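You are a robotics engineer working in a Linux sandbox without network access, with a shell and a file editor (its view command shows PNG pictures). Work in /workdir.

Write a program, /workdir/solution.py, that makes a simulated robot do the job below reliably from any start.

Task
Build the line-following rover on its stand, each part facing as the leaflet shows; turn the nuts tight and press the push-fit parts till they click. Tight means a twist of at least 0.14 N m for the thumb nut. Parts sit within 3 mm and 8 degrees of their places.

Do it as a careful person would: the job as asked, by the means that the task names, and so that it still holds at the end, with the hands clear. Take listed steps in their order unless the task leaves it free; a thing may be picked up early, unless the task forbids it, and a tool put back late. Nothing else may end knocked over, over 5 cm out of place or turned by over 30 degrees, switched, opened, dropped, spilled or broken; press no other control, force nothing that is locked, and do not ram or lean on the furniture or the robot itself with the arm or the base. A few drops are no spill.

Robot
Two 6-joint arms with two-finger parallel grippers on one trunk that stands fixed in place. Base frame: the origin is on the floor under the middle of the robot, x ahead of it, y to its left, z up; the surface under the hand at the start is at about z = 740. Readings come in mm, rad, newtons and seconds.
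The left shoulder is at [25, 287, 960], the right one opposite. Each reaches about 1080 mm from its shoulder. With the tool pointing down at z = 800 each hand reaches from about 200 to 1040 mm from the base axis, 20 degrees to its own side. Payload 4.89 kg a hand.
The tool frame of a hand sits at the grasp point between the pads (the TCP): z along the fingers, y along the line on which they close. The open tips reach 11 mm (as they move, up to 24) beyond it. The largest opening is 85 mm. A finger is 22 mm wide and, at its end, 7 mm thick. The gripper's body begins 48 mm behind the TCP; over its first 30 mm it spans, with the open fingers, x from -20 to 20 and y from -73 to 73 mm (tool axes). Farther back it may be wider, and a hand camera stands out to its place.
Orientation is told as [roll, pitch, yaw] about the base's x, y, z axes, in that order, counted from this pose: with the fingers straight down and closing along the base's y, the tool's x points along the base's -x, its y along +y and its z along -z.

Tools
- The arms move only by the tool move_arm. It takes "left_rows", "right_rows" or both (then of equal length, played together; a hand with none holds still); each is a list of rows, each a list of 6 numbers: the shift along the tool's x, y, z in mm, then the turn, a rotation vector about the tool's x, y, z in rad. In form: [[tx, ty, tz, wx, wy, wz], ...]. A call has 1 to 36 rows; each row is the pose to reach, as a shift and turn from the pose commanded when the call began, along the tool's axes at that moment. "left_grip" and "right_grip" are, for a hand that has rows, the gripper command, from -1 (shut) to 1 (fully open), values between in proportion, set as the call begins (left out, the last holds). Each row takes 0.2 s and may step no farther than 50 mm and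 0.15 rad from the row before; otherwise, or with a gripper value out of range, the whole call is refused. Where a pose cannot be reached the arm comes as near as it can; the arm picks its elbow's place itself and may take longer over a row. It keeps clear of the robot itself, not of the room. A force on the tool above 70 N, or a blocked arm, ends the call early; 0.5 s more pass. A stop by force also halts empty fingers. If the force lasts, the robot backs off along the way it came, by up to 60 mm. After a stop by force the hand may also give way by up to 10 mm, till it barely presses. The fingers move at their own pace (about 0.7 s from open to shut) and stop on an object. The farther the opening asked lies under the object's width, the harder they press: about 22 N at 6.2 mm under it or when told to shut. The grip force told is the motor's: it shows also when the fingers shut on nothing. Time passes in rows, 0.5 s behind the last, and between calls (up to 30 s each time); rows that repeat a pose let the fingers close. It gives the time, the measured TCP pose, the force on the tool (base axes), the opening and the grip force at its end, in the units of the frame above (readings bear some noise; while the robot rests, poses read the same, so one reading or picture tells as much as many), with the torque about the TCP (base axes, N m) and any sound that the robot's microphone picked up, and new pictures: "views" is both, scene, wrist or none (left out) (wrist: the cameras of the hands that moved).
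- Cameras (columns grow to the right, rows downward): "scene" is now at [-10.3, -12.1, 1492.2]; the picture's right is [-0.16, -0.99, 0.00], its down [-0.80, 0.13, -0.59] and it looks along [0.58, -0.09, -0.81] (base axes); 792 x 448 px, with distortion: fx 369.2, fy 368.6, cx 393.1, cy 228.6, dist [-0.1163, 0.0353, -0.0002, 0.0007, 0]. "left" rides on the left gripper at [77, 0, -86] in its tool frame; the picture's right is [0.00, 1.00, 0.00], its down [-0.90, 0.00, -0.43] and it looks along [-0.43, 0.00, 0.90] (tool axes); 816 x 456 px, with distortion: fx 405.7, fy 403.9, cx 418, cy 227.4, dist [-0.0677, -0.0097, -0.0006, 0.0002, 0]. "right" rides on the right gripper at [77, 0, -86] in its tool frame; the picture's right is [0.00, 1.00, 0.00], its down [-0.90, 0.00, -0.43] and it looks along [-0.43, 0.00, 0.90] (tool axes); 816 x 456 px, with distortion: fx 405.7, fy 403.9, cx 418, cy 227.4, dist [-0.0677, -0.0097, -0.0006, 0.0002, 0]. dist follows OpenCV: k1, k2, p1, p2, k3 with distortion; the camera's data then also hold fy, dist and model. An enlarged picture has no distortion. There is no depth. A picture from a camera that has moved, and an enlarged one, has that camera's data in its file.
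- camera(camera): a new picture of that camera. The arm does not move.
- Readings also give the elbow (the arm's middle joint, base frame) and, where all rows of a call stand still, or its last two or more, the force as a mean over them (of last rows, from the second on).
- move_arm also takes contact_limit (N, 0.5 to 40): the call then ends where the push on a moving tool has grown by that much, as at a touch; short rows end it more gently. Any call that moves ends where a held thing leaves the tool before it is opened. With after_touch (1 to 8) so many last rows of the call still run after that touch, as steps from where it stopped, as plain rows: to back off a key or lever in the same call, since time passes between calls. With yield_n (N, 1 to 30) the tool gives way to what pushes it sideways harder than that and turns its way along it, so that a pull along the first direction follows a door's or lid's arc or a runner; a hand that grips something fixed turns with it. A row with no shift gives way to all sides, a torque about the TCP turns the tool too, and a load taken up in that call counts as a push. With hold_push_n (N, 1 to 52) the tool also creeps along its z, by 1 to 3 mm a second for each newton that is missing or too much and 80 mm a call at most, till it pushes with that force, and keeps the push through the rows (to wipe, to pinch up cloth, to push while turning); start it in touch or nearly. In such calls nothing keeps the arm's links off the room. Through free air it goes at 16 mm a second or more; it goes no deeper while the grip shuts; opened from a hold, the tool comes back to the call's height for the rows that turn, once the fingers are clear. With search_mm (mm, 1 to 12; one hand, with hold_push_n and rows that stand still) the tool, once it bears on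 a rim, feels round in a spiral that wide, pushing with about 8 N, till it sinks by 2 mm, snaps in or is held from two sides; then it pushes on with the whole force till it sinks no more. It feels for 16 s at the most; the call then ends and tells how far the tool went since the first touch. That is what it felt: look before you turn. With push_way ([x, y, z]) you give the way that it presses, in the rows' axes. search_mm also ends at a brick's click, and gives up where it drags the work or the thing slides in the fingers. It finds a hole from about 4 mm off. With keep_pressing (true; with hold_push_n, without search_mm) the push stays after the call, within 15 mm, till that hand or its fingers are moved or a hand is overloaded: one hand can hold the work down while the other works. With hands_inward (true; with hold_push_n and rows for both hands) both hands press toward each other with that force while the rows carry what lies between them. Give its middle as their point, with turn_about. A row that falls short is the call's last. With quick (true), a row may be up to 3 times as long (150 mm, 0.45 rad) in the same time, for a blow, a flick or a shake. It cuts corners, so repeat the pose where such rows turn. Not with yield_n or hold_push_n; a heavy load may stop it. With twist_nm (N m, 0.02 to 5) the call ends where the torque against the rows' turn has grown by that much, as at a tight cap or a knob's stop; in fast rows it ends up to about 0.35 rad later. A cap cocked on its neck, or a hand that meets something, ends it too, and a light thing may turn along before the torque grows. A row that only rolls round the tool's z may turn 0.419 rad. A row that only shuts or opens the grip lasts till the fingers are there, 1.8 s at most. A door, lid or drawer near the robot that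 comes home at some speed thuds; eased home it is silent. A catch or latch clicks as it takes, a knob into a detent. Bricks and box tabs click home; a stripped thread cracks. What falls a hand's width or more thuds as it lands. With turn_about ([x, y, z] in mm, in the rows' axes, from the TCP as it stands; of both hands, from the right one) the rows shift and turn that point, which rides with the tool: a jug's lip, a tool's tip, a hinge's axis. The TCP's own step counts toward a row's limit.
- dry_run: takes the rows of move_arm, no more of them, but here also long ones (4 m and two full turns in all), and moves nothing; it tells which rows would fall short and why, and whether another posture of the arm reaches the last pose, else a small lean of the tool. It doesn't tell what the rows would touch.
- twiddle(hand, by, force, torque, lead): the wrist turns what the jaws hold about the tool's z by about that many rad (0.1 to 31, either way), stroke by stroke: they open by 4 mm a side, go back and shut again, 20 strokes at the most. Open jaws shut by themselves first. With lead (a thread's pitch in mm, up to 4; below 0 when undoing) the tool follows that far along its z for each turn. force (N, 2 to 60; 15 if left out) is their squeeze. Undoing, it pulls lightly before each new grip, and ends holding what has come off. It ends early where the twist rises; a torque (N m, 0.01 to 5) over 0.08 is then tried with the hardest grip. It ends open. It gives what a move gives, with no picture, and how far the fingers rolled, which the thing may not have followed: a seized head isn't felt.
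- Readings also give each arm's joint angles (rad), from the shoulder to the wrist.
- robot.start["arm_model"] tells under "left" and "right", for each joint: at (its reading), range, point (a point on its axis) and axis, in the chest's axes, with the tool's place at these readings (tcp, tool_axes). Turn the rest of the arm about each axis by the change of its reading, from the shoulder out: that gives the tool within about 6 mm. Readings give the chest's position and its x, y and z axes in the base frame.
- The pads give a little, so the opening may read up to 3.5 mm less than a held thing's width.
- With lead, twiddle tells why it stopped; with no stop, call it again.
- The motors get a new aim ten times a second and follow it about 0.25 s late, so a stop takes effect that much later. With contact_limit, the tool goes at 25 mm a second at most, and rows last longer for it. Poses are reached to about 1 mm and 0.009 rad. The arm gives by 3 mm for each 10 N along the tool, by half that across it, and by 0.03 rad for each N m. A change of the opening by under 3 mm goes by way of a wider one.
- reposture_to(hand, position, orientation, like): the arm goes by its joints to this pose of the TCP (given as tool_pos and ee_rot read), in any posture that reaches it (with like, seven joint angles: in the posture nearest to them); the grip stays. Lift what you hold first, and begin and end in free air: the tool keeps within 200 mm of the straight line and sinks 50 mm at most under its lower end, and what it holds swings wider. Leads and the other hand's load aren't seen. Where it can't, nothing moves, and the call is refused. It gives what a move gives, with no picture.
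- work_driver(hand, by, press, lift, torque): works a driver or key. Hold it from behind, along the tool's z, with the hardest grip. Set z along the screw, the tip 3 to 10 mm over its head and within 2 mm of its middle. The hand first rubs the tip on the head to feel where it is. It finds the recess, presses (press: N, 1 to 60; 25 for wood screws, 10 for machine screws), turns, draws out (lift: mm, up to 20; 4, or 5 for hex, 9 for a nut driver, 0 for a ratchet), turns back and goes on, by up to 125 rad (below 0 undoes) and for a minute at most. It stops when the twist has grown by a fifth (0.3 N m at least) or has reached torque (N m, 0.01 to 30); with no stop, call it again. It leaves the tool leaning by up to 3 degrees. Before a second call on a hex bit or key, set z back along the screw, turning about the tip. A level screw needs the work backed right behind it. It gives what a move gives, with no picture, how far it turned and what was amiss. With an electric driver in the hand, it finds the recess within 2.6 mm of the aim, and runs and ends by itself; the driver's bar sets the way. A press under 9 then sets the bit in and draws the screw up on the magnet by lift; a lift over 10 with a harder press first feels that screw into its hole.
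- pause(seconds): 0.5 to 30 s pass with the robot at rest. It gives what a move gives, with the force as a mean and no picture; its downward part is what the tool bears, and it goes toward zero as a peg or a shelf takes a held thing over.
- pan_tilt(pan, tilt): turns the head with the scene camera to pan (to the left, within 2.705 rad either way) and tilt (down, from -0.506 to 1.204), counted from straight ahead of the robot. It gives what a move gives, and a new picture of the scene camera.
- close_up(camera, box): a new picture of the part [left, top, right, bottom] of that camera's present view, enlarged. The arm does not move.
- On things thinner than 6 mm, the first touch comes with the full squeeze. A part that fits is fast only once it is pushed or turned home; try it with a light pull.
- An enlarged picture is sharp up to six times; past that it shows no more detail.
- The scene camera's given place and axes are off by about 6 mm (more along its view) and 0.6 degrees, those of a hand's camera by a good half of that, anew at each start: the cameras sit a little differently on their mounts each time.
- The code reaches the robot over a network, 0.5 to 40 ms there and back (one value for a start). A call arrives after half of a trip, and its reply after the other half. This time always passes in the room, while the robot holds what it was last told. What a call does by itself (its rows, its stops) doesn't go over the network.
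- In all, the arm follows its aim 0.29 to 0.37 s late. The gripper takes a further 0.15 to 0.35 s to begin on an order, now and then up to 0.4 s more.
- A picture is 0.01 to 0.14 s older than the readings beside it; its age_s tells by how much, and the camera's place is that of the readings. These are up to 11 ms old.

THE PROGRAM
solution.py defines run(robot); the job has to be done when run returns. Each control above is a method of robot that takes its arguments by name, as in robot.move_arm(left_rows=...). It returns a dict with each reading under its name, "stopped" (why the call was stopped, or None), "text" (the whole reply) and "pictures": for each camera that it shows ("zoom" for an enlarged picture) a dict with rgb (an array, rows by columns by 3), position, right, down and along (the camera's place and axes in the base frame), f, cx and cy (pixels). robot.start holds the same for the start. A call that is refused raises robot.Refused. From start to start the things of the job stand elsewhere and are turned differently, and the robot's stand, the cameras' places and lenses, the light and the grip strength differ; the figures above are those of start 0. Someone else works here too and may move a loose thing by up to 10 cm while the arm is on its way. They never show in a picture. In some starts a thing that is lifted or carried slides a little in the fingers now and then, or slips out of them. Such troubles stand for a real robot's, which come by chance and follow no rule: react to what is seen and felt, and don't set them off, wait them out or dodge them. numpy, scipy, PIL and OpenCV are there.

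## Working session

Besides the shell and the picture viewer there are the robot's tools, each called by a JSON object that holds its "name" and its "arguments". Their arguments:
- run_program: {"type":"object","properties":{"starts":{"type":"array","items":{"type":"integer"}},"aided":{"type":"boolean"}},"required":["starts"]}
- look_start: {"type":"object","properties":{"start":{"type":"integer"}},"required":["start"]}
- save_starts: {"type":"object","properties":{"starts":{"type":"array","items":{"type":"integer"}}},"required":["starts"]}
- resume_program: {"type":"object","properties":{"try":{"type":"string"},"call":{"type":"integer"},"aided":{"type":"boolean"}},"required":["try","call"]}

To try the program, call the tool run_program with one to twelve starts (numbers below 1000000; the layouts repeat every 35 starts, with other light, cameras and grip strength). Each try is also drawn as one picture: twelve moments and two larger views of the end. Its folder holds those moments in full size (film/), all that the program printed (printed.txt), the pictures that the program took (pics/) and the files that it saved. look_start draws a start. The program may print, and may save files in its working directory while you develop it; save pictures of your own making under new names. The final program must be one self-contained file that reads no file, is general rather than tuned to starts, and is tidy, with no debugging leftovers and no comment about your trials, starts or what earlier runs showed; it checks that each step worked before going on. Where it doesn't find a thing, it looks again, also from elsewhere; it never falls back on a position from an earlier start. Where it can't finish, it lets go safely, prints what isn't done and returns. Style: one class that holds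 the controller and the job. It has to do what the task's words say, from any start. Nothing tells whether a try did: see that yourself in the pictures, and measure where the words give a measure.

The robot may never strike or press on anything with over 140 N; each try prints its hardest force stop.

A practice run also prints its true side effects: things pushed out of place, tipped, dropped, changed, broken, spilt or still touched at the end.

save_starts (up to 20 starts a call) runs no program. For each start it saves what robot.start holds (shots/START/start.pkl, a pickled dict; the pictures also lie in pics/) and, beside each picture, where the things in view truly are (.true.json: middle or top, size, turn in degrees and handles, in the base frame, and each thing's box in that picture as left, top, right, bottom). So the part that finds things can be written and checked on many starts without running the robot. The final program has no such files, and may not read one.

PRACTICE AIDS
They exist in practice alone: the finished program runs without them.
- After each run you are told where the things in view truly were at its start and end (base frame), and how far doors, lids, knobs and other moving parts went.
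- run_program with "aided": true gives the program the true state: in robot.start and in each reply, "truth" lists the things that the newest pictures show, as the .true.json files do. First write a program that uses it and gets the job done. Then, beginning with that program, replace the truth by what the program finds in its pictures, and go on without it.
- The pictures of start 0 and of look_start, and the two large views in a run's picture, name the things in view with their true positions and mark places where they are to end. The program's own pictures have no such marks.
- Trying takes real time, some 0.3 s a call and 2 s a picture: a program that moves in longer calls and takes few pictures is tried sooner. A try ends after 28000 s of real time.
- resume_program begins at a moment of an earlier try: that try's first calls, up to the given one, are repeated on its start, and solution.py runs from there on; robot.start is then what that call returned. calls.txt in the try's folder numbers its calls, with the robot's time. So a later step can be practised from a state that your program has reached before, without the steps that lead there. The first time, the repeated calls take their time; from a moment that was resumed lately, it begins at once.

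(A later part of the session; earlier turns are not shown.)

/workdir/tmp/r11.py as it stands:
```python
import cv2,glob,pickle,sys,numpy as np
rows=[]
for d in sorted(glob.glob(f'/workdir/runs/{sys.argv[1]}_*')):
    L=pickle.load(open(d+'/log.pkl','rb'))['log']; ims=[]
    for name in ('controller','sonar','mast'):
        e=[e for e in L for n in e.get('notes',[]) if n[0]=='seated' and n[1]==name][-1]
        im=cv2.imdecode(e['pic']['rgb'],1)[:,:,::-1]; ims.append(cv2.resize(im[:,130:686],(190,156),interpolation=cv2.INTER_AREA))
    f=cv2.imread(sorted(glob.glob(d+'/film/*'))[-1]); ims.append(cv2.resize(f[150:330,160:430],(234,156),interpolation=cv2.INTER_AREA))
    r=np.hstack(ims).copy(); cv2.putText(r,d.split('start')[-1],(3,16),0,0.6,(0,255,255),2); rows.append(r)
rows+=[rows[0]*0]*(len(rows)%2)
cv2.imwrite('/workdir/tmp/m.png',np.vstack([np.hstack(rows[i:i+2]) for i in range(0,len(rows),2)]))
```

{"name": "run_program", "arguments": {"starts": [73,82,83,84,85,87,88,89,94,103]}}

```text
start 73: the program ran to its end; ended at 2270 s after 937 calls; force stops 0; side effects: none; picture: runs/033_start73/film.png
truly, at the start (base frame, mm): long spacer middle [840.0, 514.0, 755.0], turned -66.0 degrees; long spacer middle [586.0, 173.0, 755.0], turned -90.0 degrees; long spacer middle [566.0, 506.0, 755.0], turned 109.0 degrees; long spacer middle [577.0, 306.0, 763.0], turned 3.0 degrees; top deck middle [998.0, 359.0, 755.0], turned 43.0 degrees; gear motor middle [560.0, 129.0, 751.0], turned 103.0 degrees; rover wheel middle [740.0, 295.0, 776.0], turned -178.0 degrees; line sensor middle [889.0, 518.0, 750.0], turned -20.0 degrees; gear motor middle [562.0, -95.0, 757.0], turned -69.0 degrees; rover wheel middle [740.0, -15.0, 776.0],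 turned -175.0 degrees; line sensor middle [843.0, -213.0, 750.0], turned -27.0 degrees; battery cell middle [869.0, 351.0, 749.0], turned 143.0 degrees; battery cell middle [585.0, 448.0, 757.0], turned 15.0 degrees; thumb nut middle [548.0, -177.0, 746.0], turned -9.0 degrees; thumb nut middle [833.0, 16.0, 746.0], turned -108.0 degrees; thumb nut middle [590.0, 13.0, 754.0], turned 83.0 degrees
truly, at the end (base frame, mm): long spacer middle [759.0, 188.0, 787.0], turned -8.0 degrees; long spacer middle [683.0, 184.0, 787.0], turned 15.0 degrees; long spacer middle [757.0, 90.0, 787.0], turned 32.0 degrees; long spacer middle [681.0, 96.0, 787.0], turned -32.0 degrees; top deck middle [721.0, 139.0, 810.0], turned -91.0 degrees; gear motor middle [803.0, 181.0, 783.0], turned -91.0 degrees; rover wheel middle [815.0, 208.0, 783.0], turned 178.0 degrees; line sensor middle [653.0, 167.0, 782.0], turned -91.0 degrees; gear motor middle [802.0, 95.0, 783.0], turned -92.0 degrees; rover wheel middle [813.0, 68.0, 783.0], turned 178.0 degrees; line sensor middle [652.0, 115.0, 782.0], turned -91.0 degrees; battery cell middle [729.0, 156.0, 784.0], turned 89.0 degrees; battery cell middle [728.0, 122.0, 784.0], turned -91.0 degrees; thumb nut middle [759.0, 188.0, 812.0], turned 44.0 degrees; thumb nut middle [682.0, 96.0, 812.0], turned 146.0 degrees; thumb nut middle [683.0, 184.0, 812.0], turned 107.0 degrees
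The rover is built.
real 2249 s; {'RELAY': 1, 'PROD': 4}

start 82: the program ran to its end; ended at 2275 s after 992 calls; force stops 0; side effects: none; picture: runs/033_start82/film.png
truly, at the start (base frame, mm): long spacer middle [454.0, 447.0, 755.0], turned 69.0 degrees; long spacer middle [442.0, 340.0, 755.0], turned 82.0 degrees; long spacer middle [692.0, 437.0, 763.0], turned -17.0 degrees; long spacer middle [767.0, 382.0, 755.0], turned 125.0 degrees; top deck middle [881.0, 261.0, 758.0], turned -165.0 degrees; gear motor middle [759.0, 443.0, 751.0], turned -108.0 degrees; rover wheel middle [653.0, 238.0, 776.0], turned -175.0 degrees; line sensor middle [496.0, 107.0, 750.0], turned -26.0 degrees; gear motor middle [474.0, 5.0, 751.0], turned 80.0 degrees; rover wheel middle [640.0, -65.0, 776.0], turned -175.0 degrees; line sensor middle [761.0, -255.0, 750.0], turned 29.0 degrees; battery cell middle [504.0, 464.0, 755.0], turned -2.0 degrees; battery cell middle [500.0, 272.0, 757.0], turned -29.0 degrees; thumb nut middle [523.0, -101.0, 754.0], turned -64.0 degrees; thumb nut middle [629.0, 1.0, 746.0], turned -55.0 degrees; thumb nut middle [457.0, -284.0, 746.0], turned -66.0 degrees
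truly, at the end (base frame, mm): long spacer middle [657.0, 41.0, 787.0], turned 47.0 degrees; long spacer middle [583.0, 135.0, 787.0], turned 149.0 degrees; long spacer middle [659.0, 139.0, 787.0], turned 26.0 degrees; long spacer middle [581.0, 47.0, 787.0], turned -78.0 degrees; top deck middle [620.0, 90.0, 810.0], turned -91.0 degrees; gear motor middle [703.0, 132.0, 783.0], turned -91.0 degrees; rover wheel middle [715.0, 158.0, 783.0], turned 175.0 degrees; line sensor middle [553.0, 117.0, 782.0], turned -91.0 degrees; gear motor middle [702.0, 46.0, 783.0], turned -91.0 degrees; rover wheel middle [713.0, 19.0, 783.0], turned 178.0 degrees; line sensor middle [552.0, 65.0, 782.0], turned 89.0 degrees; battery cell middle [628.0, 73.0, 784.0], turned -91.0 degrees; battery cell middle [629.0, 107.0, 784.0], turned -91.0 degrees; thumb nut middle [582.0, 47.0, 812.0], turned -129.0 degrees; thumb nut middle [583.0, 135.0, 812.0], turned 24.0 degrees; thumb nut middle [658.0, 41.0, 812.0], turned -171.0 degrees
The rover is built.
real 2296 s; {'RELAY': 2, 'PROD': 5}

start 83: the program ran to its end; ended at 2404 s after 1038 calls; force stops 0; side effects: none; picture: runs/033_start83/film.png
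truly, at the start (base frame, mm): long spacer middle [933.0, 318.0, 755.0], turned -79.0 degrees; long spacer middle [751.0, 343.0, 763.0], turned -96.0 degrees; long spacer middle [529.0, 218.0, 755.0], turned -108.0 degrees; long spacer middle [809.0, 222.0, 746.0], turned 86.0 degrees; top deck middle [876.0, 198.0, 760.0], turned -90.0 degrees; gear motor middle [578.0, 0.0, 751.0], turned 48.0 degrees; rover wheel middle [738.0, 160.0, 776.0], turned -175.0 degrees; line sensor middle [810.0, 285.0, 747.0], turned -77.0 degrees; gear motor middle [575.0, -313.0, 755.0], turned 85.0 degrees; rover wheel middle [758.0, -173.0, 776.0], turned -177.0 degrees; line sensor middle [867.0, -335.0, 750.0], turned -20.0 degrees; battery cell middle [981.0, 195.0, 749.0], turned 36.0 degrees; battery cell middle [638.0, 193.0, 757.0], turned -148.0 degrees; thumb nut middle [859.0, -247.0, 746.0], turned -53.0 degrees; thumb nut middle [815.0, -264.0, 754.0], turned -116.0 degrees; thumb nut middle [864.0, -186.0, 746.0], turned 92.0 degrees
truly, at the end (base frame, mm): long spacer middle [757.0, -59.0, 787.0], turned -69.0 degrees; long spacer middle [758.0, 38.0, 787.0], turned -41.0 degrees; long spacer middle [681.0, -54.0, 787.0], turned -127.0 degrees; long spacer middle [683.0, 34.0, 787.0], turned 86.0 degrees; top deck middle [720.0, -9.0, 810.0], turned -91.0 degrees; gear motor middle [802.0, 32.0, 783.0], turned -91.0 degrees; rover wheel middle [815.0, 59.0, 783.0], turned 179.0 degrees; line sensor middle [652.0, 17.0, 782.0], turned 90.0 degrees; gear motor middle [801.0, -54.0, 783.0], turned -90.0 degrees; rover wheel middle [814.0, -80.0, 783.0], turned 180.0 degrees; line sensor middle [652.0, -35.0, 782.0], turned 90.0 degrees; battery cell middle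 [728.0, -27.0, 784.0], turned -91.0 degrees; battery cell middle [728.0, 7.0, 783.0], turned -91.0 degrees; thumb nut middle [758.0, 39.0, 812.0], turned 18.0 degrees; thumb nut middle [757.0, -59.0, 812.0], turned -119.0 degrees; thumb nut middle [681.0, -54.0, 812.0], turned -77.0 degrees
The rover is built.
real 2349 s; {'FAILED': 1, 'HUNT': 1, 'RELAY': 4, 'PROD': 4}

start 84: the program ran to its end; ended at 2396 s after 1002 calls; force stops 0; side effects: none; picture: runs/033_start84/film.png
truly, at the start (base frame, mm): long spacer middle [790.0, 173.0, 755.0], turned 118.0 degrees; long spacer middle [497.0, 272.0, 755.0], turned -92.0 degrees; long spacer middle [730.0, 129.0, 755.0], turned 151.0 degrees; long spacer middle [654.0, 321.0, 763.0], turned -127.0 degrees; top deck middle [931.0, 265.0, 757.0], turned 122.0 degrees; gear motor middle [647.0, 397.0, 759.0], turned -126.0 degrees; rover wheel middle [693.0, 208.0, 776.0], turned -174.0 degrees; line sensor middle [512.0, 34.0, 750.0], turned -146.0 degrees; gear motor middle [580.0, -125.0, 759.0], turned -90.0 degrees; rover wheel middle [690.0, -115.0, 776.0], turned -177.0 degrees; line sensor middle [783.0, -107.0, 750.0], turned 73.0 degrees; battery cell middle [806.0, 386.0, 749.0], turned -56.0 degrees; battery cell middle [539.0, 253.0, 757.0], turned 123.0 degrees; thumb nut middle [796.0, -317.0, 746.0], turned -3.0 degrees; thumb nut middle [558.0, -68.0, 750.0], turned 30.0 degrees; thumb nut middle [514.0, -78.0, 746.0], turned -85.0 degrees
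truly, at the end (base frame, mm): long spacer middle [631.0, -4.0, 787.0], turned -77.0 degrees; long spacer middle [707.0, -10.0, 787.0], turned -66.0 degrees; long spacer middle [633.0, 84.0, 787.0], turned 112.0 degrees; long spacer middle [708.0, 88.0, 787.0], turned 110.0 degrees; top deck middle [671.0, 40.0, 810.0], turned -91.0 degrees; gear motor middle [753.0, 81.0, 783.0], turned -90.0 degrees; rover wheel middle [765.0, 108.0, 783.0], turned 1.0 degrees; line sensor middle [603.0, 67.0, 782.0], turned -91.0 degrees; gear motor middle [751.0, -5.0, 783.0], turned -91.0 degrees; rover wheel middle [763.0, -31.0, 783.0], turned 163.0 degrees; line sensor middle [602.0, 15.0, 782.0], turned -91.0 degrees; battery cell middle [678.0, 22.0, 784.0], turned -91.0 degrees; battery cell middle [678.0, 56.0, 783.0], turned -91.0 degrees; thumb nut middle [709.0, 88.0, 812.0], turned 79.0 degrees; thumb nut middle [633.0, 84.0, 812.0], turned -32.0 degrees; thumb nut middle [631.0, -4.0, 812.0], turned 165.0 degrees
The rover is built.
real 2543 s; {'RELAY': 1, 'PROD': 4}

start 85: the program ran to its end; ended at 2606 s after 1080 calls; force stops 0; side effects: none; picture: runs/033_start85/film.png
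truly, at the start (base frame, mm): long spacer middle [734.0, 254.0, 763.0], turned -34.0 degrees; long spacer middle [860.0, 225.0, 755.0], turned -56.0 degrees; long spacer middle [975.0, 201.0, 755.0], turned 52.0 degrees; long spacer middle [834.0, 75.0, 746.0], turned -80.0 degrees; top deck middle [1012.0, 89.0, 755.0], turned -175.0 degrees; gear motor middle [569.0, -11.0, 751.0], turned -44.0 degrees; rover wheel middle [762.0, 82.0, 776.0], turned -180.0 degrees; line sensor middle [620.0, 299.0, 758.0], turned 47.0 degrees; gear motor middle [745.0, -161.0, 755.0], turned 102.0 degrees; rover wheel middle [740.0, -215.0, 776.0], turned -177.0 degrees; line sensor middle [682.0, -473.0, 750.0], turned 166.0 degrees; battery cell middle [536.0, 151.0, 749.0], turned 47.0 degrees; battery cell middle [658.0, 289.0, 757.0], turned -173.0 degrees; thumb nut middle [734.0, -486.0, 746.0], turned 173.0 degrees; thumb nut middle [760.0, -418.0, 754.0], turned -17.0 degrees; thumb nut middle [842.0, -406.0, 746.0], turned -11.0 degrees
truly, at the end (base frame, mm): long spacer middle [682.0, -104.0, 787.0], turned -58.0 degrees; long spacer middle [759.0, -12.0, 787.0], turned 1.0 degrees; long spacer middle [757.0, -110.0, 787.0], turned 38.0 degrees; long spacer middle [683.0, -16.0, 787.0], turned 77.0 degrees; top deck middle [720.0, -61.0, 810.0], turned -91.0 degrees; gear motor middle [803.0, -18.0, 783.0], turned -91.0 degrees; rover wheel middle [815.0, 8.0, 783.0], turned 179.0 degrees; line sensor middle [653.0, -33.0, 782.0], turned 89.0 degrees; gear motor middle [802.0, -104.0, 783.0], turned -91.0 degrees; rover wheel middle [813.0, -131.0, 783.0], turned 179.0 degrees; line sensor middle [652.0, -85.0, 782.0], turned 89.0 degrees; battery cell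 middle [729.0, -43.0, 784.0], turned -91.0 degrees; battery cell middle [728.0, -77.0, 784.0], turned -91.0 degrees; thumb nut middle [758.0, -110.0, 812.0], turned 33.0 degrees; thumb nut middle [683.0, -16.0, 812.0], turned -158.0 degrees; thumb nut middle [759.0, -12.0, 812.0], turned -50.0 degrees
The rover is built.
real 2633 s; {'HUNT': 3, 'RELAY': 23, 'PROD': 4, 'AWKWARD': 1, 'SHOVE': 3}

start 87: the program ran to its end; ended at 2362 s after 951 calls; force stops 0; side effects: none; picture: runs/033_start87/film.png
truly, at the start (base frame, mm): long spacer middle [749.0, 246.0, 755.0], turned -61.0 degrees; long spacer middle [654.0, 215.0, 755.0], turned 55.0 degrees; long spacer middle [819.0, 226.0, 755.0], turned -20.0 degrees; long spacer middle [810.0, 397.0, 763.0], turned -1.0 degrees; top deck middle [969.0, 395.0, 760.0], turned -61.0 degrees; gear motor middle [654.0, 331.0, 759.0], turned 78.0 degrees; rover wheel middle [792.0, 301.0, 776.0], turned -173.0 degrees; line sensor middle [600.0, 202.0, 750.0], turned -111.0 degrees; gear motor middle [792.0, -166.0, 759.0], turned -95.0 degrees; rover wheel middle [790.0, -15.0, 776.0], turned -175.0 degrees; line sensor middle [806.0, -123.0, 758.0], turned 76.0 degrees; battery cell middle [623.0, 140.0, 749.0], turned 37.0 degrees; battery cell middle [729.0, 478.0, 757.0], turned 141.0 degrees; thumb nut middle [603.0, -58.0, 746.0], turned -136.0 degrees; thumb nut middle [892.0, -64.0, 746.0], turned 134.0 degrees; thumb nut middle [647.0, 50.0, 746.0], turned 38.0 degrees
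truly, at the end (base frame, mm): long spacer middle [733.0, 184.0, 787.0], turned -88.0 degrees; long spacer middle [731.0, 97.0, 787.0], turned 9.0 degrees; long spacer middle [809.0, 188.0, 787.0], turned 39.0 degrees; long spacer middle [807.0, 90.0, 787.0], turned 31.0 degrees; top deck middle [771.0, 139.0, 810.0], turned -91.0 degrees; gear motor middle [853.0, 182.0, 783.0], turned -91.0 degrees; rover wheel middle [866.0, 208.0, 783.0], turned 176.0 degrees; line sensor middle [703.0, 167.0, 782.0], turned -91.0 degrees; gear motor middle [852.0, 96.0, 783.0], turned -91.0 degrees; rover wheel middle [863.0, 69.0, 783.0], turned 179.0 degrees; line sensor middle [702.0, 115.0, 782.0], turned 89.0 degrees; battery cell middle [779.0, 157.0, 783.0], turned -91.0 degrees; battery cell middle [778.0, 123.0, 783.0], turned -91.0 degrees; thumb nut middle [807.0, 90.0, 812.0], turned 96.0 degrees; thumb nut middle [809.0, 188.0, 812.0], turned -67.0 degrees; thumb nut middle [733.0, 185.0, 812.0], turned -140.0 degrees
The rover is built.
real 2383 s; {'FAILED': 1, 'HUNT': 1, 'RELAY': 1, 'PROD': 4}

start 88: the program ran to its end; ended at 2456 s after 1024 calls; force stops 0; side effects: none; picture: runs/033_start88/film.png
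truly, at the start (base frame, mm): long spacer middle [739.0, 399.0, 763.0], turned -156.0 degrees; long spacer middle [553.0, 292.0, 763.0], turned 28.0 degrees; long spacer middle [777.0, 317.0, 755.0], turned 71.0 degrees; long spacer middle [505.0, 306.0, 746.0], turned -88.0 degrees; top deck middle [984.0, 247.0, 756.0], turned 174.0 degrees; gear motor middle [523.0, 246.0, 759.0], turned -90.0 degrees; rover wheel middle [685.0, 223.0, 776.0], turned -177.0 degrees; line sensor middle [806.0, 436.0, 750.0], turned -44.0 degrees; gear motor middle [520.0, -285.0, 758.0], turned 146.0 degrees; rover wheel middle [690.0, -65.0, 776.0], turned -178.0 degrees; line sensor middle [816.0, -102.0, 750.0], turned 17.0 degrees; battery cell middle [593.0, 424.0, 757.0], turned -28.0 degrees; battery cell middle [525.0, 120.0, 749.0], turned -160.0 degrees; thumb nut middle [617.0, -145.0, 754.0], turned -36.0 degrees; thumb nut middle [662.0, -119.0, 754.0], turned -170.0 degrees; thumb nut middle [781.0, -275.0, 746.0], turned 99.0 degrees
truly, at the end (base frame, mm): long spacer middle [707.0, 41.0, 787.0], turned 176.0 degrees; long spacer middle [633.0, 134.0, 787.0], turned -160.0 degrees; long spacer middle [709.0, 138.0, 787.0], turned 154.0 degrees; long spacer middle [631.0, 47.0, 787.0], turned -105.0 degrees; top deck middle [670.0, 90.0, 810.0], turned -91.0 degrees; gear motor middle [753.0, 132.0, 783.0], turned -90.0 degrees; rover wheel middle [765.0, 158.0, 783.0], turned 178.0 degrees; line sensor middle [602.0, 65.0, 782.0], turned -91.0 degrees; gear motor middle [752.0, 46.0, 783.0], turned -91.0 degrees; rover wheel middle [763.0, 19.0, 783.0], turned 16.0 degrees; line sensor middle [603.0, 117.0, 782.0], turned -91.0 degrees; battery cell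 middle [678.0, 73.0, 783.0], turned -91.0 degrees; battery cell middle [678.0, 107.0, 783.0], turned -91.0 degrees; thumb nut middle [709.0, 139.0, 812.0], turned 95.0 degrees; thumb nut middle [632.0, 47.0, 812.0], turned 144.0 degrees; thumb nut middle [707.0, 41.0, 812.0], turned -24.0 degrees
The rover is built.
real 2494 s; {'FAILED': 1, 'HUNT': 1, 'RELAY': 6, 'PROD': 4}

start 89: the program ran to its end; ended at 2196 s after 926 calls; force stops 0; side effects: none; picture: runs/033_start89/film.png
truly, at the start (base frame, mm): long spacer middle [628.0, 340.0, 763.0], turned -149.0 degrees; long spacer middle [863.0, 303.0, 755.0], turned -102.0 degrees; long spacer middle [689.0, 306.0, 763.0], turned -4.0 degrees; long spacer middle [703.0, 202.0, 763.0], turned 178.0 degrees; top deck middle [954.0, 269.0, 755.0], turned 71.0 degrees; gear motor middle [618.0, 152.0, 759.0], turned 164.0 degrees; rover wheel middle [756.0, 144.0, 776.0], turned -177.0 degrees; line sensor middle [589.0, 62.0, 750.0], turned 47.0 degrees; gear motor middle [581.0, -23.0, 751.0], turned 11.0 degrees; rover wheel middle [740.0, -165.0, 776.0], turned -175.0 degrees; line sensor middle [668.0, -376.0, 758.0], turned 16.0 degrees; battery cell middle [706.0, 83.0, 749.0], turned 111.0 degrees; battery cell middle [544.0, 335.0, 749.0], turned -26.0 degrees; thumb nut middle [576.0, -224.0, 754.0], turned 53.0 degrees; thumb nut middle [828.0, -103.0, 746.0], turned 42.0 degrees; thumb nut middle [657.0, -114.0, 746.0], turned 179.0 degrees
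truly, at the end (base frame, mm): long spacer middle [757.0, -59.0, 787.0], turned 101.0 degrees; long spacer middle [759.0, 38.0, 787.0], turned -10.0 degrees; long spacer middle [682.0, -53.0, 787.0], turned 146.0 degrees; long spacer middle [683.0, 35.0, 787.0], turned -59.0 degrees; top deck middle [721.0, -9.0, 810.0], turned -91.0 degrees; gear motor middle [803.0, 32.0, 783.0], turned -91.0 degrees; rover wheel middle [815.0, 59.0, 783.0], turned 179.0 degrees; line sensor middle [653.0, 17.0, 782.0], turned 89.0 degrees; gear motor middle [802.0, -54.0, 783.0], turned -91.0 degrees; rover wheel middle [814.0, -80.0, 783.0], turned 178.0 degrees; line sensor middle [652.0, -35.0, 782.0], turned 89.0 degrees; battery cell middle [729.0, 7.0, 783.0], turned 89.0 degrees; battery cell middle [728.0, -27.0, 783.0], turned -90.0 degrees; thumb nut middle [758.0, -59.0, 812.0], turned 40.0 degrees; thumb nut middle [682.0, -53.0, 812.0], turned -93.0 degrees; thumb nut middle [683.0, 35.0, 812.0], turned -106.0 degrees
The rover is built.
real 2211 s; {'RELAY': 1, 'PROD': 4}

start 94: the program ran to its end; ended at 2295 s after 987 calls; force stops 0; side effects: none; picture: runs/033_start94/film.png
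truly, at the start (base frame, mm): long spacer middle [789.0, 254.0, 755.0], turned 161.0 degrees; long spacer middle [546.0, 503.0, 763.0], turned 163.0 degrees; long spacer middle [513.0, 213.0, 755.0], turned 128.0 degrees; long spacer middle [654.0, 523.0, 763.0], turned 102.0 degrees; top deck middle [898.0, 322.0, 760.0], turned -161.0 degrees; gear motor middle [521.0, 134.0, 751.0], turned -151.0 degrees; rover wheel middle [685.0, 307.0, 776.0], turned -176.0 degrees; line sensor middle [792.0, 448.0, 750.0], turned 7.0 degrees; gear motor middle [895.0, -225.0, 751.0], turned -101.0 degrees; rover wheel middle [690.0, -15.0, 776.0], turned -174.0 degrees; line sensor middle [779.0, -169.0, 750.0], turned 79.0 degrees; battery cell middle [510.0, 364.0, 755.0], turned -93.0 degrees; battery cell middle [508.0, 445.0, 755.0], turned -102.0 degrees; thumb nut middle [491.0, -59.0, 746.0], turned 143.0 degrees; thumb nut middle [799.0, -38.0, 746.0], turned 102.0 degrees; thumb nut middle [670.0, 46.0, 746.0], turned -155.0 degrees
truly, at the end (base frame, mm): long spacer middle [631.0, 97.0, 787.0], turned 151.0 degrees; long spacer middle [707.0, 91.0, 787.0], turned 140.0 degrees; long spacer middle [633.0, 185.0, 787.0], turned -65.0 degrees; long spacer middle [709.0, 188.0, 787.0], turned 109.0 degrees; top deck middle [670.0, 141.0, 810.0], turned -91.0 degrees; gear motor middle [753.0, 182.0, 783.0], turned -91.0 degrees; rover wheel middle [766.0, 208.0, 783.0], turned 178.0 degrees; line sensor middle [603.0, 168.0, 782.0], turned -91.0 degrees; gear motor middle [752.0, 96.0, 783.0], turned -91.0 degrees; rover wheel middle [763.0, 69.0, 783.0], turned 178.0 degrees; line sensor middle [602.0, 116.0, 782.0], turned 89.0 degrees; battery cell middle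 [679.0, 157.0, 783.0], turned -91.0 degrees; battery cell middle [678.0, 123.0, 783.0], turned -92.0 degrees; thumb nut middle [707.0, 91.0, 812.0], turned 56.0 degrees; thumb nut middle [709.0, 189.0, 812.0], turned 72.0 degrees; thumb nut middle [633.0, 185.0, 812.0], turned 21.0 degrees
The rover is built.
real 2371 s; {'RELAY': 1, 'PROD': 4}

start 103: the program ran to its end; ended at 2353 s after 1011 calls; force stops 0; side effects: none; picture: runs/033_start103/film.png
truly, at the start (base frame, mm): long spacer middle [585.0, 219.0, 755.0], turned -84.0 degrees; long spacer middle [742.0, 364.0, 763.0], turned 152.0 degrees; long spacer middle [691.0, 304.0, 763.0], turned -149.0 degrees; long spacer middle [786.0, 288.0, 763.0], turned 126.0 degrees; top deck middle [965.0, 205.0, 760.0], turned -6.0 degrees; gear motor middle [698.0, 196.0, 759.0], turned 90.0 degrees; rover wheel middle [783.0, 149.0, 776.0], turned -176.0 degrees; line sensor middle [875.0, 112.0, 750.0], turned 12.0 degrees; gear motor middle [855.0, -99.0, 751.0], turned -93.0 degrees; rover wheel middle [800.0, -182.0, 776.0], turned -177.0 degrees; line sensor middle [906.0, -217.0, 750.0], turned -43.0 degrees; battery cell middle [630.0, 84.0, 753.0], turned 9.0 degrees; battery cell middle [970.0, 325.0, 749.0], turned -165.0 degrees; thumb nut middle [609.0, -55.0, 746.0], turned 166.0 degrees; thumb nut middle [768.0, -234.0, 754.0], turned -129.0 degrees; thumb nut middle [843.0, -302.0, 754.0], turned -111.0 degrees
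truly, at the end (base frame, mm): long spacer middle [732.0, 34.0, 787.0], turned -116.0 degrees; long spacer middle [808.0, -59.0, 787.0], turned -145.0 degrees; long spacer middle [808.0, 39.0, 787.0], turned -60.0 degrees; long spacer middle [731.0, -54.0, 787.0], turned -46.0 degrees; top deck middle [770.0, -10.0, 810.0], turned -90.0 degrees; gear motor middle [852.0, 32.0, 783.0], turned -90.0 degrees; rover wheel middle [864.0, 59.0, 783.0], turned 9.0 degrees; line sensor middle [702.0, 16.0, 782.0], turned 90.0 degrees; gear motor middle [851.0, -54.0, 783.0], turned -91.0 degrees; rover wheel middle [863.0, -80.0, 783.0], turned 0.0 degrees; line sensor middle [702.0, -36.0, 782.0], turned -91.0 degrees; battery cell middle [778.0, 7.0, 784.0], turned -91.0 degrees; battery cell middle [778.0, -27.0, 784.0], turned -90.0 degrees; thumb nut middle [732.0, 34.0, 812.0], turned -164.0 degrees; thumb nut middle [808.0, 39.0, 812.0], turned 161.0 degrees; thumb nut middle [807.0, -59.0, 812.0], turned 95.0 degrees
The rover is built.
real 2339 s; {'FAILED': 2, 'HUNT': 1, 'LOST': 1, 'RELAY': 4, 'PROD': 4}
```

```bash
cd /workdir; ls; ls runs | tail -25; python tmp/r11.py 033; wc -l runs/033_start85/trace.txt
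```

```text
dev
pics
runs
shots
show_truth.py
solution.py
src
start0
tmp
030_start45
030_start51
030_start59
030_start64
031_start59
032_start70
032_start71
032_start72
032_start74
032_start75
032_start76
032_start77
032_start78
032_start79
032_start81
033_start103
033_start73
033_start82
033_start83
033_start84
033_start85
033_start87
033_start88
033_start89
033_start94
264 runs/033_start85/trace.txt
```

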